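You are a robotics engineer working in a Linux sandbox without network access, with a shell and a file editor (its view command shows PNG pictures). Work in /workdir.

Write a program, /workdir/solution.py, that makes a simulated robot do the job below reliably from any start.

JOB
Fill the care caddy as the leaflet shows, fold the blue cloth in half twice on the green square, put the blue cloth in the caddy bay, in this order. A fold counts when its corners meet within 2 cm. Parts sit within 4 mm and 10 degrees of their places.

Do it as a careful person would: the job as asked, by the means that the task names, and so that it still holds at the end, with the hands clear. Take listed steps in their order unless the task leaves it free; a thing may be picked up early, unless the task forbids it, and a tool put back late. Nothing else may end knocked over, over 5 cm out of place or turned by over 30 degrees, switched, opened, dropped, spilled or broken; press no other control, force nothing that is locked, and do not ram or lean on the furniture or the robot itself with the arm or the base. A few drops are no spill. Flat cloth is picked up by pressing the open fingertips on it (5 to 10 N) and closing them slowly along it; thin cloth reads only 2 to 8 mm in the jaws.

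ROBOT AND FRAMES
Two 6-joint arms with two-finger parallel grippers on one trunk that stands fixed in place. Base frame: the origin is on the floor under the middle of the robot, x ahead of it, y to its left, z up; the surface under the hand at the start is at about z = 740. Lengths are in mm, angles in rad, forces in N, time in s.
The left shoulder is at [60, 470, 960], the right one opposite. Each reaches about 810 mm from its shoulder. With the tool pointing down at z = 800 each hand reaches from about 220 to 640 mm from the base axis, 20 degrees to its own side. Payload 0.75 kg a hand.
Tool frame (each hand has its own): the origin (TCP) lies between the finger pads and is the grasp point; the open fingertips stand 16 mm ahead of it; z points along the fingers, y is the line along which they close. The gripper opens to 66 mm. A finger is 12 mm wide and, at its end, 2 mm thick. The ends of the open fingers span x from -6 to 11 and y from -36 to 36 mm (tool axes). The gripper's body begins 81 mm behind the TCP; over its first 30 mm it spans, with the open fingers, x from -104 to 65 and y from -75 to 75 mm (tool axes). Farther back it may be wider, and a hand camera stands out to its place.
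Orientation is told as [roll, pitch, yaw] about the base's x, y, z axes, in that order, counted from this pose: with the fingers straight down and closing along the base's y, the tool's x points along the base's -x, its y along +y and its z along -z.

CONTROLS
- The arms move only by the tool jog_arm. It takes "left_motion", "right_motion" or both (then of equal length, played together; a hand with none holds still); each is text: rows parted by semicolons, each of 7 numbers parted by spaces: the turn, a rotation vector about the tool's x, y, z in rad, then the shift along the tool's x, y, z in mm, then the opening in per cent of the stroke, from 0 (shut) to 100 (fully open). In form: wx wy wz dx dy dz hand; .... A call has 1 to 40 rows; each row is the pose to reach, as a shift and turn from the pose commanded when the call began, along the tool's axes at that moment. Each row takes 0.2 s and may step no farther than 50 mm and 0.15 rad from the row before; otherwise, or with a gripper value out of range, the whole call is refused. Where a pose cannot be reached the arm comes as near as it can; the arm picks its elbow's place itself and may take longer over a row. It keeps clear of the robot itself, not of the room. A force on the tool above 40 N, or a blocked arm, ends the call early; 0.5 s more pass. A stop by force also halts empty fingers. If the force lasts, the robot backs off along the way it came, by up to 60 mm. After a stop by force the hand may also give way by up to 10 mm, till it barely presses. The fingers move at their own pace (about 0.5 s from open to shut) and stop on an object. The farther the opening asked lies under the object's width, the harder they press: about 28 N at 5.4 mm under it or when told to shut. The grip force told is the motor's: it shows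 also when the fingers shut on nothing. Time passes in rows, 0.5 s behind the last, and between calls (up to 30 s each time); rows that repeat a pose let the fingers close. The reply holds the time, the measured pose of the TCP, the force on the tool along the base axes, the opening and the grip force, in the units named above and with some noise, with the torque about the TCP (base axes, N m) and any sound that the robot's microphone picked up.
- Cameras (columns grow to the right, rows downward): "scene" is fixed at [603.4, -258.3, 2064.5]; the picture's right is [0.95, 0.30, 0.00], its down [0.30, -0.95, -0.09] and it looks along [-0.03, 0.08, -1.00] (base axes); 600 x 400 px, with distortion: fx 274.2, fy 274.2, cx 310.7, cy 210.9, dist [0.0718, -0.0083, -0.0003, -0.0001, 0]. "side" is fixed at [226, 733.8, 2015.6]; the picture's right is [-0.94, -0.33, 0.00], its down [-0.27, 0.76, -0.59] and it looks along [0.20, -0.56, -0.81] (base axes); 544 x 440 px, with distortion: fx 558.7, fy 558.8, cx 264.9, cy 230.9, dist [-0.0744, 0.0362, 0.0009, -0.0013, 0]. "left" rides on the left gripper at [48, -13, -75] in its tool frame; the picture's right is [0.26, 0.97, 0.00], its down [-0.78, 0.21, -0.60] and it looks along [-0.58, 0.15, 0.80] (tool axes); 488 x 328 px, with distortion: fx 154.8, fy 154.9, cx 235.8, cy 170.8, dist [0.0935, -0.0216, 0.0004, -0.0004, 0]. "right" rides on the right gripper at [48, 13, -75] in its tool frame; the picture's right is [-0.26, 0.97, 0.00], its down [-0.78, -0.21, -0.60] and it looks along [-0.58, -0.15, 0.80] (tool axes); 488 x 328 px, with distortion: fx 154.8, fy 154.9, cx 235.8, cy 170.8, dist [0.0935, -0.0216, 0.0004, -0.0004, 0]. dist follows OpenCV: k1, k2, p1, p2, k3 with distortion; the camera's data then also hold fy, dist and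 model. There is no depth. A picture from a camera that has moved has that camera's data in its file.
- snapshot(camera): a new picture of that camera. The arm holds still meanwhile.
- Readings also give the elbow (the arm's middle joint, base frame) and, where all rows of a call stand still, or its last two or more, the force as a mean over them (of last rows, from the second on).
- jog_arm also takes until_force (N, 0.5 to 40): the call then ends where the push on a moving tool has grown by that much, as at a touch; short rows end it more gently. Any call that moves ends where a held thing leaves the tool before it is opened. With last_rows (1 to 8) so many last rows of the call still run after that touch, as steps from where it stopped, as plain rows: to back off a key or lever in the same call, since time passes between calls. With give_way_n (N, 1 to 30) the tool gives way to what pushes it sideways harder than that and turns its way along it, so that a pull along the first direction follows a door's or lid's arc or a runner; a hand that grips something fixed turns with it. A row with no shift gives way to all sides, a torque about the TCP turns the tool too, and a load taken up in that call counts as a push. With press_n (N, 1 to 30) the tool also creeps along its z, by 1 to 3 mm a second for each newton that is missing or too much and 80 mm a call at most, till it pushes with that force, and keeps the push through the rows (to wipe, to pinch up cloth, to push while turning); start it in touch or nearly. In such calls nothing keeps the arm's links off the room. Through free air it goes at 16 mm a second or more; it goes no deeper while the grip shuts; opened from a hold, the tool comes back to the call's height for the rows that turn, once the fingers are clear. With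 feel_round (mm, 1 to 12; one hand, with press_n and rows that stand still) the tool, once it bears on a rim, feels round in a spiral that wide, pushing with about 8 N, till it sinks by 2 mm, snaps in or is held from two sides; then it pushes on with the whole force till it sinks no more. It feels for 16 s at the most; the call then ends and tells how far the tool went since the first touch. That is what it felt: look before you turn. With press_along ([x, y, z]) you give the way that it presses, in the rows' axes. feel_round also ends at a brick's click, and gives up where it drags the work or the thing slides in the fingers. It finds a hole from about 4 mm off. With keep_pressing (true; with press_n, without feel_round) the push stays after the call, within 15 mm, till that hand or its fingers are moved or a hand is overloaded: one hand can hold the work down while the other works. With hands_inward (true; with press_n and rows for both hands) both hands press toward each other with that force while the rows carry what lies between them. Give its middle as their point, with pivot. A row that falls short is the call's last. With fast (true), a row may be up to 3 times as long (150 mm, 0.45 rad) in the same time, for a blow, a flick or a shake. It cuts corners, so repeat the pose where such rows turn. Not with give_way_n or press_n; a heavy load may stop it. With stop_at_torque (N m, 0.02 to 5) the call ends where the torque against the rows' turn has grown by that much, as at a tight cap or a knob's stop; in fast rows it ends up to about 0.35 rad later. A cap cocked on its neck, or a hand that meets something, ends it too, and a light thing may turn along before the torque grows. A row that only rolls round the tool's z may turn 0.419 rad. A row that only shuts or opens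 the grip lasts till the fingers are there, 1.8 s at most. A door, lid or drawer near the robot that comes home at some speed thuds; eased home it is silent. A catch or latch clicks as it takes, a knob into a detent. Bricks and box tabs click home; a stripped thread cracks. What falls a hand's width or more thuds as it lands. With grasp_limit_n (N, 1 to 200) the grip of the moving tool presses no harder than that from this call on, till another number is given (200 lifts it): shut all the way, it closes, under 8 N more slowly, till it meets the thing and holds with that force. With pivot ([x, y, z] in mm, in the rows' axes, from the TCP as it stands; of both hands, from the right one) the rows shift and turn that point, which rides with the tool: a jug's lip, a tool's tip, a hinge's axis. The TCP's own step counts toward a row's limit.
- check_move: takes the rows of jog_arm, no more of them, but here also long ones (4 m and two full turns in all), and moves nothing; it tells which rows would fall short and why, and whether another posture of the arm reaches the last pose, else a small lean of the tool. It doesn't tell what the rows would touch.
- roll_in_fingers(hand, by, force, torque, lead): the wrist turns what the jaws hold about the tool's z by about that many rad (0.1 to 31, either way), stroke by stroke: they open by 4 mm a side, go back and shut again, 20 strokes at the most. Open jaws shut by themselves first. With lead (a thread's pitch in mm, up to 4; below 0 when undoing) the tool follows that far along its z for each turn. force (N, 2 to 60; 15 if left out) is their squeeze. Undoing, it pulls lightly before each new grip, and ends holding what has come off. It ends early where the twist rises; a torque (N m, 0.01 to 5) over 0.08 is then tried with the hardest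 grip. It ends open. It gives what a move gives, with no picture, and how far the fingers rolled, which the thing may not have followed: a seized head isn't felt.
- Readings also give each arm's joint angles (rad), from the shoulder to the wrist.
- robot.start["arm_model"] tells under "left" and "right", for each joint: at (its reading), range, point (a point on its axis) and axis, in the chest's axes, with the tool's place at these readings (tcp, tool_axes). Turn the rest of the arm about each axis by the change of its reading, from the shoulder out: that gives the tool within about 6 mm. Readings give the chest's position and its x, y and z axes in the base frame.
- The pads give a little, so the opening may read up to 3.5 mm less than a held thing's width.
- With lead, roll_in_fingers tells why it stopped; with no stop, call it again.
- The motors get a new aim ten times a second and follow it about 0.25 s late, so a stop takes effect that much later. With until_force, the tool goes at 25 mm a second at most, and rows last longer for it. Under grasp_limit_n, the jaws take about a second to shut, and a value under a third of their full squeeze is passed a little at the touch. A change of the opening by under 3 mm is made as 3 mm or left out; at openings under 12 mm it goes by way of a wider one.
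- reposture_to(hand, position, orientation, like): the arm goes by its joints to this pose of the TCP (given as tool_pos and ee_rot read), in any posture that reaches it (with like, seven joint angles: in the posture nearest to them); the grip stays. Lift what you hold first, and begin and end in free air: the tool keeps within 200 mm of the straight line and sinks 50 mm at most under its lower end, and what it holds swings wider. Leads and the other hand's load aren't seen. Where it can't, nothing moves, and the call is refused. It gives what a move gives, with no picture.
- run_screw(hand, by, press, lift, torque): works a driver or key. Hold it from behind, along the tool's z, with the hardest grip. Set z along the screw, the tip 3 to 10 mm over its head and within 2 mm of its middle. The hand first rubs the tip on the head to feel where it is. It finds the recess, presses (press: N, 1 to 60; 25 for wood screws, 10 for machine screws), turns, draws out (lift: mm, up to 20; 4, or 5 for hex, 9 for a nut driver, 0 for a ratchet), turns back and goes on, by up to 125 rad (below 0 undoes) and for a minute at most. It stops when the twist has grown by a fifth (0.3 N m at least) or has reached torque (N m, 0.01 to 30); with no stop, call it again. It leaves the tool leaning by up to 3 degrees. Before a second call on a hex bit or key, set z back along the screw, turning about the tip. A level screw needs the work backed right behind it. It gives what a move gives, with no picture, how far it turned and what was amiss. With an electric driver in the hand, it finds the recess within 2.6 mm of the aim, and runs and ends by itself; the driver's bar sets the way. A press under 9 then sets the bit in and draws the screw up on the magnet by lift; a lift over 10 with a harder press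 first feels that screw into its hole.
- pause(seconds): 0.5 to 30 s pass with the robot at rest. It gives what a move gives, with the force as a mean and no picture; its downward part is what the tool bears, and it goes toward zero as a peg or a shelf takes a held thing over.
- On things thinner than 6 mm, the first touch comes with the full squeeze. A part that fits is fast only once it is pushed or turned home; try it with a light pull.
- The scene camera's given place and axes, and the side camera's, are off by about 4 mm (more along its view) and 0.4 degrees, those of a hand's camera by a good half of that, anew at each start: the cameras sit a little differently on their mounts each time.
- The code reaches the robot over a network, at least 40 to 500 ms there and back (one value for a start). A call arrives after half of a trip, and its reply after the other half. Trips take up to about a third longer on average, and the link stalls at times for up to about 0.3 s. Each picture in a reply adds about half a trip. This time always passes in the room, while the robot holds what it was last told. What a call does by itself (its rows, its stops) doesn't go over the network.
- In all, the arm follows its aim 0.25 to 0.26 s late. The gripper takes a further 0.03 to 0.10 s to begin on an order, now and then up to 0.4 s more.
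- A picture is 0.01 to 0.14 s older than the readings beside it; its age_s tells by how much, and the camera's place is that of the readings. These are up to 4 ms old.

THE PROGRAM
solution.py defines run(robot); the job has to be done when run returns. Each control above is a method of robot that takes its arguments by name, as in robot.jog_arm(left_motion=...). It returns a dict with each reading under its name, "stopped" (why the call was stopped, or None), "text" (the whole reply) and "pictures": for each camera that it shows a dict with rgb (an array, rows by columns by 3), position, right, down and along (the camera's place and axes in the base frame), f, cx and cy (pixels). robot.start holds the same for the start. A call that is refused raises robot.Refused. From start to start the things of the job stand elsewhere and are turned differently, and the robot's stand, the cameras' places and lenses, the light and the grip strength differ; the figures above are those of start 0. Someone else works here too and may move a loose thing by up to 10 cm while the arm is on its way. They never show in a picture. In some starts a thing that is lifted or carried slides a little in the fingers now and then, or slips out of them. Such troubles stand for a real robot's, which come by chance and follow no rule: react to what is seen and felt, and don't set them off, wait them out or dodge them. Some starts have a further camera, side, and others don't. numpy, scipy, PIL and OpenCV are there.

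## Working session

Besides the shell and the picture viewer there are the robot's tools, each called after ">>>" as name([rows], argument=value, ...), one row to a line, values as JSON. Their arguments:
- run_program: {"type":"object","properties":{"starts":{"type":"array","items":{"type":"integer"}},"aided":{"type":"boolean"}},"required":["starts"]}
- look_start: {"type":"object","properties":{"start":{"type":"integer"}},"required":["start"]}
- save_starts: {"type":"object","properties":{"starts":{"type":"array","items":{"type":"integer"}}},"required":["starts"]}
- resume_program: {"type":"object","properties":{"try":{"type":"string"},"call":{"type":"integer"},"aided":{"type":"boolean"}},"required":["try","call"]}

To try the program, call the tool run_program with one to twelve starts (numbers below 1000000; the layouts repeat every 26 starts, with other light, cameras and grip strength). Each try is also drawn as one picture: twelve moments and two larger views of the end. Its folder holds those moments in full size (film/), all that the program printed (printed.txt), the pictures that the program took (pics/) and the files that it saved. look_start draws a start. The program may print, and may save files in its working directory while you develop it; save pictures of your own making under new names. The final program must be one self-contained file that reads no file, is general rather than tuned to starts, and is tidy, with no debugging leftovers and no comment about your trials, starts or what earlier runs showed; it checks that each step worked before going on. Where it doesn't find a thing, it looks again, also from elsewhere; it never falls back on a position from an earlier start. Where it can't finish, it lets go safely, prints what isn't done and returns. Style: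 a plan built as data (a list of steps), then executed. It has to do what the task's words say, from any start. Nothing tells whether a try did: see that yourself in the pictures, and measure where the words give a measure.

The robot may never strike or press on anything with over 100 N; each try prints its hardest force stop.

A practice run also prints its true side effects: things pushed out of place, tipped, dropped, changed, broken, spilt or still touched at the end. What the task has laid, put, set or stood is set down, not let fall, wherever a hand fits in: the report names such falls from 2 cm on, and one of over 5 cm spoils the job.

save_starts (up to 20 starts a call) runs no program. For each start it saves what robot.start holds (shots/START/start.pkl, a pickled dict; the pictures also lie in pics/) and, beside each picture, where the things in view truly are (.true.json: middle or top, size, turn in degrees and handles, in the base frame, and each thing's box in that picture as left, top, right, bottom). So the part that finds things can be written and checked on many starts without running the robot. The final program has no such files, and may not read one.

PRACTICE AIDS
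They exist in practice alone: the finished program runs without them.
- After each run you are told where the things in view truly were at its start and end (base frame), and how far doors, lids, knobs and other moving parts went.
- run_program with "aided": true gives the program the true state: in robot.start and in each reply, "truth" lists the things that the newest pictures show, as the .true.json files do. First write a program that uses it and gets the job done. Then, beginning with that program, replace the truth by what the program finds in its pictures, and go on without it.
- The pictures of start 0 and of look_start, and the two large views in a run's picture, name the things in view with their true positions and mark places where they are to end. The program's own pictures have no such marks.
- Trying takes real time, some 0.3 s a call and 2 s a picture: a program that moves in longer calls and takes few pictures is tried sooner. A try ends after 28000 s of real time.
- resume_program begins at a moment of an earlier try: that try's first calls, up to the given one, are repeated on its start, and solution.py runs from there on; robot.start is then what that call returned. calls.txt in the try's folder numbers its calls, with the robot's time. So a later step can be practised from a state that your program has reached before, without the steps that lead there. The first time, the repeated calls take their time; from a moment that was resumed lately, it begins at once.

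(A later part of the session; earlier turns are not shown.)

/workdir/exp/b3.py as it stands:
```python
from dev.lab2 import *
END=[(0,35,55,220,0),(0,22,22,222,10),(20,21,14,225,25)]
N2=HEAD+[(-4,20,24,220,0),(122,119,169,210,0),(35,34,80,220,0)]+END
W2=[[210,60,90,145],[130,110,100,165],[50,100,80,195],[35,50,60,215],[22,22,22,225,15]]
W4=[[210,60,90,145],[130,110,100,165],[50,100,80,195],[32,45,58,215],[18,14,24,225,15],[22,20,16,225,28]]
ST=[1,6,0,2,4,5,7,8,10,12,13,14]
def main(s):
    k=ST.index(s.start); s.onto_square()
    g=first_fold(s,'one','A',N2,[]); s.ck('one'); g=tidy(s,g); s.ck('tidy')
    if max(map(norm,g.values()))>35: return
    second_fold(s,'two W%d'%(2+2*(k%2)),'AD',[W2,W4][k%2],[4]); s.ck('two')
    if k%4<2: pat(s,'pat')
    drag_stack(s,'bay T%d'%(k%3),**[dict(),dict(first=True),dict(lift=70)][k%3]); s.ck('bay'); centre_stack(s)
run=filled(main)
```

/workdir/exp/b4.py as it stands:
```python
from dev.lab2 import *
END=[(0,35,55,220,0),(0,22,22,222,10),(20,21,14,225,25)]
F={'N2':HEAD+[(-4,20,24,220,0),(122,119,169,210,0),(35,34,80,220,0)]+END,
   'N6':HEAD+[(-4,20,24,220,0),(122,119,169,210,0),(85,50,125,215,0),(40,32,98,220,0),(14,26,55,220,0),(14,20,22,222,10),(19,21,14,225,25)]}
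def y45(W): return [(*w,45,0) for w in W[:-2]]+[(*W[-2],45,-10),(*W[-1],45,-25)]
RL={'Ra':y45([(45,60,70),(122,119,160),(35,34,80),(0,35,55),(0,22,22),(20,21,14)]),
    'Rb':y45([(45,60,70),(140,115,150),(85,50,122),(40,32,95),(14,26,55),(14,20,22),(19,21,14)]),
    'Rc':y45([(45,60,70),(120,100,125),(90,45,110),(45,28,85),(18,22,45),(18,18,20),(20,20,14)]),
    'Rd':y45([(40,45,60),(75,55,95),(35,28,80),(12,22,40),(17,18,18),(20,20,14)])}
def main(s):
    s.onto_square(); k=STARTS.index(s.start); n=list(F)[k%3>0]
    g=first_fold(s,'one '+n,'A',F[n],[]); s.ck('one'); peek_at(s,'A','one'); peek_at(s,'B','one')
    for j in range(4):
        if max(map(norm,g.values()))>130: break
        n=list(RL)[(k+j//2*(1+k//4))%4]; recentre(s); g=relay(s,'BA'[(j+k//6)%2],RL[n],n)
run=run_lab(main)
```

```bash
cd /workdir; ls; wc -l src/* dev/lab2.py dev/fold.py exp/b3.py exp/b4.py; cat build.py env.sh
```

```text
__pycache__
build.py
dev
env.sh
exp
lib.py
model16.pkl
model2.pkl
mont.py
old
pics
runs
shots
sim
solution.py
src
start0
summ.py
t.py
t1.log
v
    24 src/00_head.py
    83 src/10_geometry.py
   231 src/20_arm.py
    70 src/25_gripper.py
   195 src/30_picture.py
   256 src/40_calibration.py
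   190 src/50_parts.py
   111 src/55_bench.py
   134 src/60_handling.py
   191 src/65_filling.py
   158 dev/lab2.py
   293 dev/fold.py
    14 exp/b3.py
    16 exp/b4.py
  1966 total
"""build.py [exp.py]: write lib.py (all of src); solution.py is the clean program, or a dev runner if an experiment is given."""
import sys,glob
src=''.join(open(f).read() for f in sorted(glob.glob('/workdir/src/*.py'))).rstrip()+'\n'
open('/workdir/lib.py','w').write(src)
if len(sys.argv)>1:
    src="import sys\nsys.path.insert(0,'/workdir')\nfrom lib import *\nfrom dev.wrap import *\n"+open(sys.argv[1]).read()+'\n\nrun=recorded(run)\n'
open('/workdir/solution.py','w').write(src)
export OMP_NUM_THREADS=1 OPENBLAS_NUM_THREADS=1 PYTHONPATH=/workdir:$PYTHONPATH
cd /workdir
```

```bash
cd /workdir; cat dev/fold.py
```

```text
from dev.view import *
import pickle,os
TIP=np.array([2,0,16.])
def flat(v): return unit(np.asarray(v,float)*[1,1,0])
def near(a,b): return b+(a-b+180)%360-180
def ri(a): return np.round(a).astype(int).tolist()
def tipped(w,flip):
    """w: x, y, z of the fingertips, bearing of the closing line, lean of the tool's back towards that bearing"""
    axes=turn(level(w[3]+90)*np.radians(w[4]))@tool_pose((0,0,0),w[3]+90,0,180*flip)[:3,:3]
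    return pose(w[:3]-axes@TIP,axes)
def polyline(ws,f):
    ws=np.array(ws); t=np.cumsum([0]+[max(norm(b[:3]-a[:3]),norm(b[3:]-a[3:])*1.5,1) for a,b in zip(ws,ws[1:])]); t/=t[-1]
    return lambda u: tipped(np.array([np.interp(u,t,v) for v in ws.T]),f)
def world(fr,w,ref):
    o,x,y=fr; sg=np.sign(np.cross(x,y)[2]); return np.r_[(o+w[0]*x+w[1]*y)[:2],TABLE+w[2],near(bearing(x)+sg*w[3],ref),w[4]]
def rel(fr,c): o,x,y=fr; return ri(np.array([(c-o)@x,(c-o)@y,c[...,2]-TABLE]).T)
def enh(im):
    l=cv2.cvtColor(im,cv2.COLOR_BGR2LAB).astype(np.float32); b=(im[...,0].astype(int)-im[...,1])>20
    if b.sum()>100: m=np.median(l[...,0][b]); l[...,0]=np.where(b,(l[...,0]-m)*3+140,l[...,0])
    return cv2.cvtColor(l.clip(0,255).astype(np.uint8),cv2.COLOR_LAB2BGR)
class Lab:
    def __init__(s,robot,ck=None):
        s.robot=robot; s.shots=[]; s.data=[]; s.start=int(os.getcwd().split('start')[-1])
        if ck: s.b,s.off,s.order=robot.restore(ck); s.b.robot=s.b.left.robot=s.b.right.robot=robot
        else:
            s.b=Bench(robot); s.b.calibrate(); s.b.use(s.b.right); park(s.b.left); s.order=None
            s.off=(s.b.square[:3,3]-robot.truth['green square']['top'])*[1,1,0]
        s.R=s.b.right; sq=s.b.square[:3,3]; s.centre=np.array([max(sq[0]-142,450),min(sq[1]+135,-470),TABLE])
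    def ck(s,name=''): s.robot.checkpoint((s.b,s.off,s.order),name)
    @property
    def truth(s): return s.robot.truth['blue cloth']
    def known(s): return np.array(s.truth['own_corners'])+s.off
    def now(s,tag=''):
        p=s.R.look(); c=s.known(); s.shots.append((tag,p,None,c,s.truth['top_z'])); s.data.append(('see',c)); return c
    def over(s,tag,at=None):
        R=s.R; at=s.known().mean(0) if at is None else at; R.opening=66; rise(R,830); R.swing(tool_pose([at[0]-25,at[1]-10,1060],0,-5)); c=s.now(tag); p=s.shots[-1][1]
        xr,yr=(at[0]-190,at[0]+190),(at[1]-190,at[1]+190); im=enh(top(p,xr,yr,2))
        for k,q in enumerate(c): cv2.circle(im,top_px(q,xr,yr,2),2,(0,0,255),1)
        s.shots[-1]=(tag,p,label(im,f'{s.start} {tag}'),c,s.truth['top_z']); return c
    def tip(s): return apply(s.R.tool,TIP)
    def flip_for(s,ws):
        R=s.R
        def worst(f):
            way=polyline(ws,f); T=[way(u) for u in np.linspace(0,1,41)]; J=np.array([R.joints_for(t) for t in T])
            return min(min(map(R.slack,T)),30)-abs(J[:,5]).max()-1000*(abs(np.diff(J,axis=0)).max()>1.2)
        f=max((0,1),key=worst); return f,worst(f)
    def press(s,T,W,force,lean=.4):
        R=s.R; R.opening=W; R.swing(shifted(T,[0,0,35])); R.line(T,90); R.settle(T,TIP,(2.5,lean),3); R.set_opening(W,8,press_n=force)
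    def take(s,c,inw,f,inner=34,outer=-10,tilt=2,force=7):
        R=s.R; W=inner-outer; T=tipped(np.r_[(c+(outer+W/2)*inw)[:2],TABLE+8+abs(tilt),bearing(inw),-tilt],f)
        s.press(T,W,force); S=R.command; t=np.arange(1,11)/10; s.info='in %.0f'%((s.tip()-c)@inw+W/2)
        R.jog([R.backward(shifted(S,inw*W/2*min(1,u+.1)*1.15)) for u in t],W*(1-t),press_n=force)
        s.data.append(('take',s.tip(),inw,R.width)); return R.width>.8
    def go(s,ws,f,speed):
        ws=[np.r_[s.tip(),ws[0][3:]],*ws[1:]]; ok=s.R.trace(polyline(ws,f),speed); s.data.append(('go',np.array(ws),speed,s.tip())); return ok
    def let_go(s,opening=30):
        R=s.R; s.data.append(('free',s.tip())); R.set_opening(opening,1); R.line(shifted(R.tool,-60*R.tool[:3,2]),80)
    def carry(s,c0,inw,frame,W,tag,speed=85,last=85,track=True,steps=False,**grip):
        R=s.R; fr=frame(s.known()); ws=[np.r_[c0+grip.get('inner',34)*inw,bearing(inw),-grip.get('tilt',2)]]
        for w in W: ws.append(world(fr,w,ws[-1][3]))
        f,sl=s.flip_for(ws); ok=s.take(c0,inw,f,**grip); s.w=R.width; s.sl=sl
        if not ok: print(' ',tag,'EMPTY',R.width); s.let_go(40); return None
        if track:
            for k in range(len(ws)-3) if steps else []: s.go(ws[k:k+2],f,speed); print('     ',rel(fr,s.now(tag+' step')[s.order]))
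            s.go(ws[-3:-1] if steps else ws[:-1],f,speed); c=s.now(tag+' high'); print('  ',tag,s.info,'w',s.w,R.width,'slack %.0f'%sl,'high',rel(fr,c[s.order]))
            e=world(frame(c),W[-1],ws[-2][3]); s.go([ws[-2],e],f,last); R.settle(tipped(e,f),TIP,(2,3),2)
            c=s.now(tag+' held'); print('    tip',rel(fr,s.tip()),'held',rel(fr,c[s.order]))
        else: s.go(ws,f,speed)
        s.let_go(); c=s.over(tag); print('    end',rel(fr,c[s.order]),'top',s.truth['top_z']-TABLE); return c
    def slide(s,p,q,closing,turn_by):
        R=s.R; ws=[np.r_[p[:2],TABLE+9,closing,0],np.r_[q[:2],TABLE+9,closing+turn_by,0]]; f,_=s.flip_for(ws); s.press(tipped(ws[0],f),60,5,.6)
        R.line(at_height(tipped(ws[1],f),R.tool[2,3]),60,press_n=5); R.lift(800,100)
    def onto_square(s):
        s.robot.snapshot(camera='scene'); c=s.known()
        for k in range(4):
            mid=c.mean(0); yaw=(bearing(c[0]-c[1])+45)%90-45; d=(s.centre-mid)*[1,1,0]
            if abs(d[0])<12 and abs(d[1])<25 and abs(yaw)<6: break
            if norm(d)<12: d=level(-90)
            lead=max((yaw+90*j for j in range(4)),key=lambda a:level(a)@d)
            s.slide(mid+100*level(lead),s.centre+100*level(lead-yaw),lead+90,-yaw); c=s.over('slid',s.centre)
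        s.data.append(('flat',c)); return c
    def name(s):
        c=s.known(); far=np.argsort(-c[:,0]); A,B=sorted(far[:2],key=lambda k:-c[k,1]); D,C=sorted(far[2:],key=lambda k:-c[k,1]); s.order=[A,D,B,C]; return c
    def frame1(s,c):
        A,D,B,C=s.order; y=flat(c[D]-c[C]); return (c[C]+c[D])/2*[1,1,0]+[0,0,TABLE],np.cross(y,UP),y
    def gaps1(s):
        A,D,B,C=s.order; c=s.known(); o,x,y=s.frame1(c); return [ri([d@x,d@y]) for d in(c[A]-c[D],c[B]-c[C])]
    def first(s,W,tag='one',**kw):
        for t in range(2):
            c=s.name(); A,D,B,C=s.order; c=s.carry(c[A],flat(c[C]-c[A]),s.frame1,W,tag,**kw)
            if c is not None: return c
            s.over('again')
    def second(s,W,tag='two',t_edge=0,**kw):
        A,D,B,C=s.order
        for t in range(2):
            c=s.known(); u=flat(c[D]-c[C]); v=np.cross(u,UP); inw=unit(v-u); fr=lambda c:((c[B]+c[C])/2*[1,1,0]+[0,0,TABLE],u,v)
            if t_edge: inw=-u
            c=s.carry((c[A]+c[D])/2+t_edge*v,inw,fr,W,tag,**{'inner':44,'outer':-16,'tilt':4,**kw})
            if c is not None: return c
            s.over('again')
    def spread(s): c=s.known(); return np.linalg.norm(c[:,None,:2]-c[None,:,:2],axis=2).max()
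    def stray(s):
        """the corner that is out of a flat square, and where it belongs"""
        c=s.known(); opts=[]
        for k in range(4):
            a,o,b=c[(k+1)%4],c[(k+2)%4],c[(k+3)%4]; opts.append((abs(norm(a-o)-279)+abs(norm(b-o)-279)+abs(norm(a-b)-394),k,a+b-o))
        return min(opts,key=lambda t:t[0])
    def unfold(s):
        A,D,B,C=s.order; c=s.known(); o,x,y=s.frame1(c)
        s.carry(c[A],unit(x-y),s.frame1,[[65,-9,141,342,2],[188,12,86,319,-12],[244,0,101,384,3],[300,150,30,415,3]],'undo',129,track=False,tilt=0)
        for k in range(3):
            bad,j,home=s.stray(); c=s.known(); d=(home-c[j])*[1,1,0]
            if bad<40 and norm(d)<18 and s.truth['top_z']<TABLE+14: return True
            if bad>70 or norm(d)<18: return False
            n=unit(d); out=flat(home-c[(j+2)%4]); inw=-(out-2*(out@n)*n); fr=(c[j]*[1,1,0]+[0,0,TABLE],n,np.cross(UP,n)); L=norm(d); a=bearing(inw)-bearing(n); e=near(bearing(out)-bearing(n),a)
            s.carry(c[j],inw,lambda c:fr,[[L*.3,0,30+L*.35,a,0],[L*.7,0,30+L*.35,e,0],[L-10*np.cos(np.radians(e)),-10*np.sin(np.radians(e)),18,e,10]],'fix',110,track=False,tilt=0 if c[j,2]>TABLE+2 else 2)
        return False
    def save(s):
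        ims=[t[2] for t in s.shots if t[2] is not None]; ims and grid(ims,6,'shots.png'); pickle.dump((s.shots,s.data),open('shots.pkl','wb'))
def top_view(s,p,q,c,tag,half=70,res=.6):
    xr,yr=(q[0]-half,q[0]+half),(q[1]-half,q[1]+half); im=enh(top(p,xr,yr,res,TABLE+2))
    for v in c: cv2.circle(im,top_px(p.on_plane(p.pixels(v),TABLE+2)[0],xr,yr,res),2,(0,0,255),1)
    s.shots[-1]=(tag,p,label(im,f'{s.start} {tag}'),c,s.truth['top_z'])
def close(s,q,inw,tag,h=42):
    R=s.R; T=tool_pose(np.r_[(q-inw*(48*h/91+12))[:2],TABLE+h+16],bearing(inw)+12); R.opening=66
    if norm((R.tool[:3,3]-T[:3,3])[:2])>40: rise(R,820); R.swing(at_height(T,820))
    R.swing(T); c=s.now(tag); top_view(s,s.shots[-1][1],q+30*inw,c,tag); return c
def whole(s,tag,at=None,depth=140):
    R=s.R; at=s.known().mean(0) if at is None else at; R.opening=66; rise(R,830); R.swing(tool_pose([at[0]-depth/2+5,at[1]-8,935+depth/4],0,-22,10)); c=s.now(tag)
    top_view(s,s.shots[-1][1],at+[30,0,0],c,tag,175,1.5); return c
def pinch(s,c,inw,f,inner=34,outer=-10,thick=1.5,force=7):
    R=s.R; W=inner-outer; pin=np.r_[(c+inner*inw)[:2],TABLE+8+thick]
    def at(w,pin):
        tilt=min(np.degrees(np.arctan2(thick,w)),22); return tipped(np.r_[pin-(inw*np.cos(np.radians(tilt))+UP*np.sin(np.radians(tilt)))*w/2,bearing(inw),-tilt],f)
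    T=at(W,pin); s.press(T,W,force); S=R.command; t=np.arange(1,11)/10; s.info='in %.0f'%((s.tip()-c)@inw+W/2)
    B=R.true_pose(R.aim()); rows=[]
    for u in t:
        G=at(W*(1-min(1,u+.1)),pin+inw*W/2*.15*u); rows.append(R.joints_for(pose(B[:3,3]+G[:3,3]-T[:3,3],G[:3,:3]@T[:3,:3].T@B[:3,:3])))
    R.jog(rows,W*(1-t),press_n=force); s.data.append(('take',s.tip(),inw,R.width)); s.w=R.width; s.lean=-min(np.degrees(np.arctan2(thick,.01)),22); return R.width>.8
def relay(s,k,j,frame,W,tag,end=(15,-16,17),thick=0,speed=110,inner=34,outer=-10):
    '''lay corner k on corner j; frame(c): origin in the bottom corner, x and y along its edges'''
    R=s.R; c=s.known(); c0=c[k].mean(0); fr=frame(c); o,x,y=fr; inw=unit(x+y); b=bearing(inw)
    ws=[np.r_[c0+inner*inw,b,0]]+[np.r_[(o+w[0]*x+w[1]*y)[:2],TABLE+w[2],b,0] for w in W]
    last=lambda o:np.r_[(o+end[0]*x+end[1]*y)[:2],TABLE+end[2],b,-15]
    f,sl=s.flip_for(ws+[last(o)]); before=rel(fr,c0)
    if not pinch(s,c0,inw,f,inner,outer,thick): print(tag,before,'EMPTY'); s.let_go(40); close(s,o,inw,tag); return
    ws[0][4]=s.lean; s.go(ws,f,speed); c=s.now(tag+' high'); moved=rel(fr,c[j].mean(0)); high=rel(fr,c[k].mean(0)-s.tip()+o)
    e=last(frame(c)[0]); s.go([ws[-1],e],f,85); c=s.now(tag+' low'); fr2=frame(c); R.settle(tipped(last(fr2[0]),f),TIP,(2,3),3)
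    tip=s.tip(); s.let_go(); c=close(s,fr2[0],inw,tag); fr3=frame(c)
    print(tag,before,s.info,'w',s.w,'bottom',moved,rel(fr,fr2[0])[:2],rel(fr,fr3[0])[:2],'held',high,'tip',rel(fr3,tip),'->',rel(fr3,c[k].mean(0)))
def run_lab(f,ck=None):
    def run(robot):
        lab=Lab(robot,ck(int(os.getcwd().split('start')[-1])) if callable(ck) else ck)
        try: f(lab)
        finally: lab.save()
    return run
def variant(first): return int(os.path.basename(os.getcwd())[:3])-first
def sheet(pattern,want,cols=6,out='/workdir/v/a.png',sc=1,limit=36):
    import glob
    ims=[t[2] for r in sorted(glob.glob(f'/workdir/runs/{pattern}/shots.pkl')) for t in pickle.load(open(r,'rb'))[0] if t[2] is not None and t[0].startswith(want)]
    grid(ims[:limit],cols,out,sc)

def strip(run,want,cols=4,out='/workdir/v/a.png',sc=1):
    ims=[]
    for r in run:
        for t in pickle.load(open(f'/workdir/runs/{r}/shots.pkl','rb'))[0]:
            if t[0].startswith(want): ims.append(cv2.resize(t[2],(246,246)) if t[2] is not None else label(cv2.resize(enh(bgr(t[1]))[:250,60:430],(364,246),interpolation=cv2.INTER_AREA)[:,40:330],t[0]))
    grid(ims,cols,out,sc)
def transfer(s,inner=46,outer=-16,tilt=7,steps=True,touch=88,hang=172,end=(-62,22),speed=70):
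    R=s.R; b=s.b; c=s.known(); t=s.truth; mid=np.array(t['centre'])+s.off; tip=c.mean(0); inw=flat(mid-tip)
    bay=apply(b.caddy,[*BAY_CENTRE[:2],FLOOR-DECK]); d=flat(apply(b.caddy,[1,1,0])-b.caddy[:3,3]); a=near(bearing(d),bearing(inw))
    def way(p,least=0):
        for lean in range(least,95,3):
            w=np.r_[p,a,-lean]
            if R.slack(tipped(w,0))>4 or R.slack(tipped(w,1))>4: return w
        return w
    ws=[np.r_[tip+inner*inw,bearing(inw),-tilt],np.r_[tip+inw*100+UP*130,bearing(inw),-10],np.r_[tip+inw*150+UP*215,a,-20],way(bay+d*touch+UP*(hang+45),25),way(bay+d*touch+UP*hang,25)]
    for u in(.33,.66,1): ws.append(way(bay+d*(touch+(end[0]-touch)*u)+UP*(hang+(end[1]-hang)*u),20))
    f,sl=s.flip_for(ws); ok=s.take(tip,inw,f,inner,outer,tilt); print('  take',s.info,R.width,'slack %.0f'%sl,[round(w[4]) for w in ws]); fr=(bay,d,np.cross(UP,d))
    if not ok: return s.let_go()
    s.go(ws[:2],f,90); c=s.now('bay lifted'); print('    ',R.width,ri(c-s.tip()))
    s.go(ws[1:5],f,120)
    for k in range(4,7):
        if steps or k==6: c=s.now('bay step'); print('    ',R.width,'tip',rel(fr,s.tip()),rel(fr,c))
        s.go(ws[k:k+2],f,speed)
    c=s.now('bay held'); print('    ',R.width,'tip',rel(fr,s.tip()),rel(fr,c)); s.let_go(); rise(R)
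    p=b.view(R,bay,height=TRAVEL+60)[0]; c=s.known(); xr,yr=(bay[0]-140,bay[0]+140),(bay[1]-140,bay[1]+140); im=top(p,xr,yr,1.1,FLOOR+10)
    for q in c: cv2.circle(im,top_px(q,xr,yr,1.1),2,(0,0,255),1)
    s.shots.append(('bay',p,label(im,f'{s.start} bay'),c,s.truth['top_z'])); s.data.append(('see',c))
    print('bay spread %.0f'%s.spread(),ri(c-bay),'outline',ri(np.array(s.truth['corners'])[:,:2]+s.off[:2]-bay[:2]),s.truth['top_z']-FLOOR,s.truth['lies_open'])
def glide(s,ws,f,speed):
    """like go, but learns where the robot's aim has got to"""
    R=s.R; ws=[np.r_[s.tip(),ws[0][3:]],*ws[1:]]; way=polyline(ws,f); ok=R.free_move(lambda u:R.joints_for(way(u)),speed); s.data.append(('go',np.array(ws),speed,s.tip())); return ok
def frames(s):
    A,D,B,C=s.order
    def frame(j,sg):
        def f(c): o,x,y=s.frame1(c); return c[j]*[1,1,0]+[0,0,TABLE],x,sg*y
        return f
    return {'A':(A,D,frame(D,-1)),'B':(B,C,frame(C,1))}
def unpinch(s,inw,W=44):
    R=s.R; S=R.command; t=np.arange(1,4)/3; s.data.append(('free',s.tip())); R.jog([R.backward(shifted(S,-inw*W/2*u)) for u in t],W*t); R.lift(800,100)
def pull(s,n,W,tilt=.7,end=(24,24,11),inw=None,speed=118):
    R=s.R; k,j,frame=frames(s)[n]; c=s.known(); fr=frame(c); o,x,y=fr; dia=unit(x+y); inw=dia if inw is None else inw; b=bearing(inw); e=near(bearing(dia),b); before=rel(fr,c[k])
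    at=lambda o,w:np.r_[(o+w[0]*x+w[1]*y)[:2],TABLE+w[2],e,-tilt]
    ws=[np.r_[(c[k]+34*inw)[:2],TABLE+3,b,-tilt]]+[at(o,w) for w in W]; f,sl=s.flip_for(ws+[at(o,end)])
    if not s.take(c[k],inw,f,tilt=tilt): print(n,before,'EMPTY',rel(fr,s.now()[k])); s.let_go(40); close(s,o,dia,'c'+n); return
    w=R.width; glide(s,ws,f,speed); c=s.now(n+' high'); high=rel(fr,c[k]-s.tip()+o); moved=rel(fr,c[j]); t1=rel(fr,s.tip())
    G=at(c[j],end); glide(s,[ws[-1],G],f,85); R.settle(tipped(G,f),TIP,(1.5,3),2); c=s.now(n+' low'); fr2=frame(c); tip=s.tip()
    unpinch(s,dia); c=close(s,fr2[0],dia,'c'+n); fr3=frame(c)
    print(n,before,'w',w,'held',high,'at',t1,'bottom',moved,rel(fr,fr2[0])[:2],'tip',rel(fr3,tip),'->',rel(fr3,c[k]),s.gaps1(),s.truth['top_z']-TABLE)
def ck_named(run,name):
    import re
    def f(st):
        n=[int(m) for m in re.findall(rf'== checkpoint (\d+) {name}\b',open(f'/workdir/runs/{run:03d}_start{st}/full.txt').read())][-1]; return f'/workdir/runs/{run:03d}_start{st}/ck_{n:04d}.pkl'
    return f
def scoop(s,c,inw,f,inner,outer,thick,force=7,most=22):
    """the inner finger pins the stack, the outer one stays on the table"""
    R=s.R; W=inner-outer; pin=np.r_[(c+inner*inw)[:2],TABLE+8+thick]
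    def at(w,pin):
        tilt=min(np.degrees(np.arctan2(thick,max(w,16))),most); return tipped(np.r_[pin-(inw*np.cos(np.radians(tilt))+UP*np.sin(np.radians(tilt)))*w/2,bearing(inw),-tilt],f),tilt
    T,_=at(W,pin); s.press(T,W,force); t=np.arange(1,13)/12; s.info='in %.0f'%((s.tip()-c)@inw+W/2)
    B=R.true_pose(R.aim()); rows=[]
    for u in t:
        G,tilt=at(W*(1-min(1,u+.09)),pin+inw*W/2*.15*u); rows.append(R.joints_for(pose(B[:3,3]+G[:3,3]-T[:3,3],G[:3,:3]@T[:3,:3].T@B[:3,:3])))
    R.jog(rows,W*(1-t),press_n=force); s.data.append(('take',s.tip(),inw,R.width)); s.w=R.width; s.lean=-tilt; return R.width>.8
def stack(s,fr=None):
    c=s.known(); return 'spread %.0f/%.0f'%(s.spread(),np.linalg.norm(c[:,None]-c[None],axis=2).max())+' z %s top %.0f open %s'%(ri(c[s.order,2]-TABLE),s.truth['top_z']-TABLE,s.truth['lies_open'])
def watch(s,target):
    L=s.b.left; best=None
    for x,y,z,tilt,spin,sw in itertools.product((260,320),(-90,-50,0),(980,1030),(10,25,40),range(-180,180,20),(-20,0)):
        T=tool_pose((x,y,z),L.heading_to(target)+sw,tilt,spin); cam=T@L.mount; v=apply(inverse(cam),target); v/=norm(v)
        cost=norm(target-cam[:3,3])+600*abs(v[0])+600*abs(v[1]+.15)+1000*(v[2]<0)
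        if (best is None or cost<best[0]) and L.slack(T)>5: best=cost,T
    L.swing(best[1])
def seen_from(p,target,half=230,size=(300,220)):
    z=unit(target-p.eye); x=unit(np.cross(z,UP)); y=np.cross(z,x); u,v=np.meshgrid(np.arange(size[0])-size[0]/2,np.arange(size[1])-size[1]/2)
    uv=p.pixels(target+(u[...,None]*x+v[...,None]*y)*2*half/size[0]); return enh((p.sample(p.rgb,uv)[...,::-1].clip(0,9)**.8*200).clip(0,255).astype(np.uint8))
def both(s,tag,left=True,scene=True):
    at=s.centre-[40,0,0]
    if scene:
        p=Picture(s.robot.snapshot(camera='scene')['pictures']['scene']); c=s.known(); im=enh(top(p,(at[0]-190,at[0]+210),(at[1]-210,at[1]+210),1.9))
        s.shots.append(('S'+tag,p,label(im,tag),c,s.truth['top_z'])); s.data.append(('see',c))
    if left:
        p=s.b.left.look(); c=s.known(); s.shots.append(('L'+tag,p,label(seen_from(p,at+[0,20,40]),tag),c,s.truth['top_z'])); s.data.append(('see',c))
    return c
M1=np.c_[[[137,-31,50],[-30,-28,84],[-8,38,122],[-4,120,24],[133,21,169],[43,108,67],[13,124,17]],[205,195,170,140,150,140,130],[0]*6+[15]].astype(float)
def stroke(s,W,f,speed=151):
    fr=s.frame1(s.known()); ws=[s.at]
    for w in W: ws.append(world(fr,w,ws[-1][3]))
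    ok=glide(s,ws,f,speed); s.at=ws[-1]; return ok
def state1(s):
    A,D,B,C=s.order; c=s.known(); fr=s.frame1(c); out=np.array(rel(fr,np.array(s.truth['corners'])+s.off)); E=out[np.argmax(out[:,0]+out[:,1])]; F=out[np.argmax(out[:,0]-out[:,1])]
    return 'tip %s A %s B %s E %s F %s bottom %s %.0f w%.0f'%(rel(fr,s.tip()),rel(fr,c[A]),rel(fr,c[B]),E.tolist(),F.tolist(),ri(fr[0]-s.o0)[:2],bearing(fr[1]),norm(c[D]-c[C]))
def take_A(s,W):
    c=s.name(); A,D,B,C=s.order; inw=flat(c[C]-c[A]); fr=s.frame1(c); s.o0=fr[0]; ws=[np.r_[c[A]+34*inw,bearing(inw),-2]]
    for w in W: ws.append(world(fr,w,ws[-1][3]))
    f,sl=s.flip_for(ws); ok=s.take(c[A],inw,f); s.at=ws[0]; return f
def take_edge(s,W,t=0,inner=30,outer=-12):
    c=s.name(); A,D,B,C=s.order; fr=s.frame1(c); o,x,y=fr; inw=-x; s.o0=o; p=(c[A]+c[B])/2+t*y; ws=[np.r_[p+inner*inw,bearing(inw),-2]]
    for w in W: ws.append(world(fr,w,ws[-1][3]))
    f,sl=s.flip_for(ws); ok=s.take(p,inw,f,inner,outer); s.at=ws[0]; print('slack %.0f'%sl,s.R.width); return f
def grasp(s,n,inw,W,tilt=2,look=True,speed=130,inner=34):
    """take corner n with the closing line at bearing inw (in the bottom's frame), go through W, let go"""
    k=s.order['ADBC'.index(n)]; c=s.known(); fr=s.frame1(c); d=level(bearing(fr[1])+inw); ws=[np.r_[c[k]+inner*d,bearing(d),-tilt]]; ws[0][2]=TABLE+3
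    for w in W: ws.append(world(fr,w,ws[-1][3]))
    f,sl=s.flip_for(ws); ok=s.take(c[k],d,f,inner,inner-44,tilt); s.at=ws[0]; print(' ',n,'slack %.0f'%sl,'w',s.R.width)
    if look:
        for j,w in enumerate(W): stroke(s,[w],f,speed); both(s,n+str(j),scene=False); print('  ',j,state1(s))
    else: stroke(s,W,f,speed)
    s.let_go(); rise(s.R,900); both(s,n+' end',scene=False); print(n,state1(s),s.truth['top_z']-TABLE)
def dash(s,W,f,fr=None):
    R=s.R; fr=fr or s.frame1(s.known()); ws=[s.at]
    for w in W: ws.append(world(fr,w,ws[-1][3]))
    ok=R.jog([R.joints_for(tipped(w,f))+SAG for w in ws[1:]],fast=True); s.at=ws[-1]; return ok
def short1(s):
    A,D,B,C=s.order; c=s.known(); fr=s.frame1(c); a,b=rel(fr,c[A]-c[D]+fr[0]+UP),rel(fr,c[B]-c[C]+fr[0]+UP)
    return 'tip %s A %s B %s drift %s %.0f top %.0f'%(rel(fr,s.tip()),a,b,ri(fr[0]-s.o0)[:2],bearing(fr[1]),s.truth['top_z']-TABLE)
def stroke_in(s,fr,W,f,speed=151):
    ws=[s.at]
    for w in W: ws.append(world(fr,w,ws[-1][3]))
    ok=glide(s,ws,f,speed); s.at=ws[-1]; return ok
def profile(s,p):
    """the crease: how far the silhouette reaches from the open edge, from the A side to the B side"""
    c=s.known(); o,x,y=s.frame1(c); t=np.arange(60,220,2.); out=[]
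    for v in(125,85,45,0,-45,-85,-125):
        rgb=p.sample(p.rgb,p.pixels(o+t[:,None]*x+v*y+UP*8)); b=(rgb[:,2]-rgb[:,1])/(rgb.sum(1)+.02)>.03; out.append(int(t[np.nonzero(b)[0].max()]) if b.any() else 0)
    return out
def result1(s,tag):
    c=whole(s,tag); p=s.shots[-1][1]; A,D,B,C=s.order; fr=s.frame1(c); o=s.gaps1()
    print(tag,'A',o[0],'B',o[1],'top %.0f'%(s.truth['top_z']-TABLE),'crease',profile(s,p),'drift',ri(fr[0]-s.o0)[:2],'%.0f'%bearing(fr[1]))
def fold_with(s,W,tag,speed=151,track=2):
    W=np.array(W,float); f=take_A(s,W); s.now('held'); stroke(s,W[:-track],f,speed); s.now('high'); stroke(s,W[-track:],f,110)
    s.R.settle(tipped(s.at,f),TIP,(2,3),2); s.let_go(); result1(s,tag)
```

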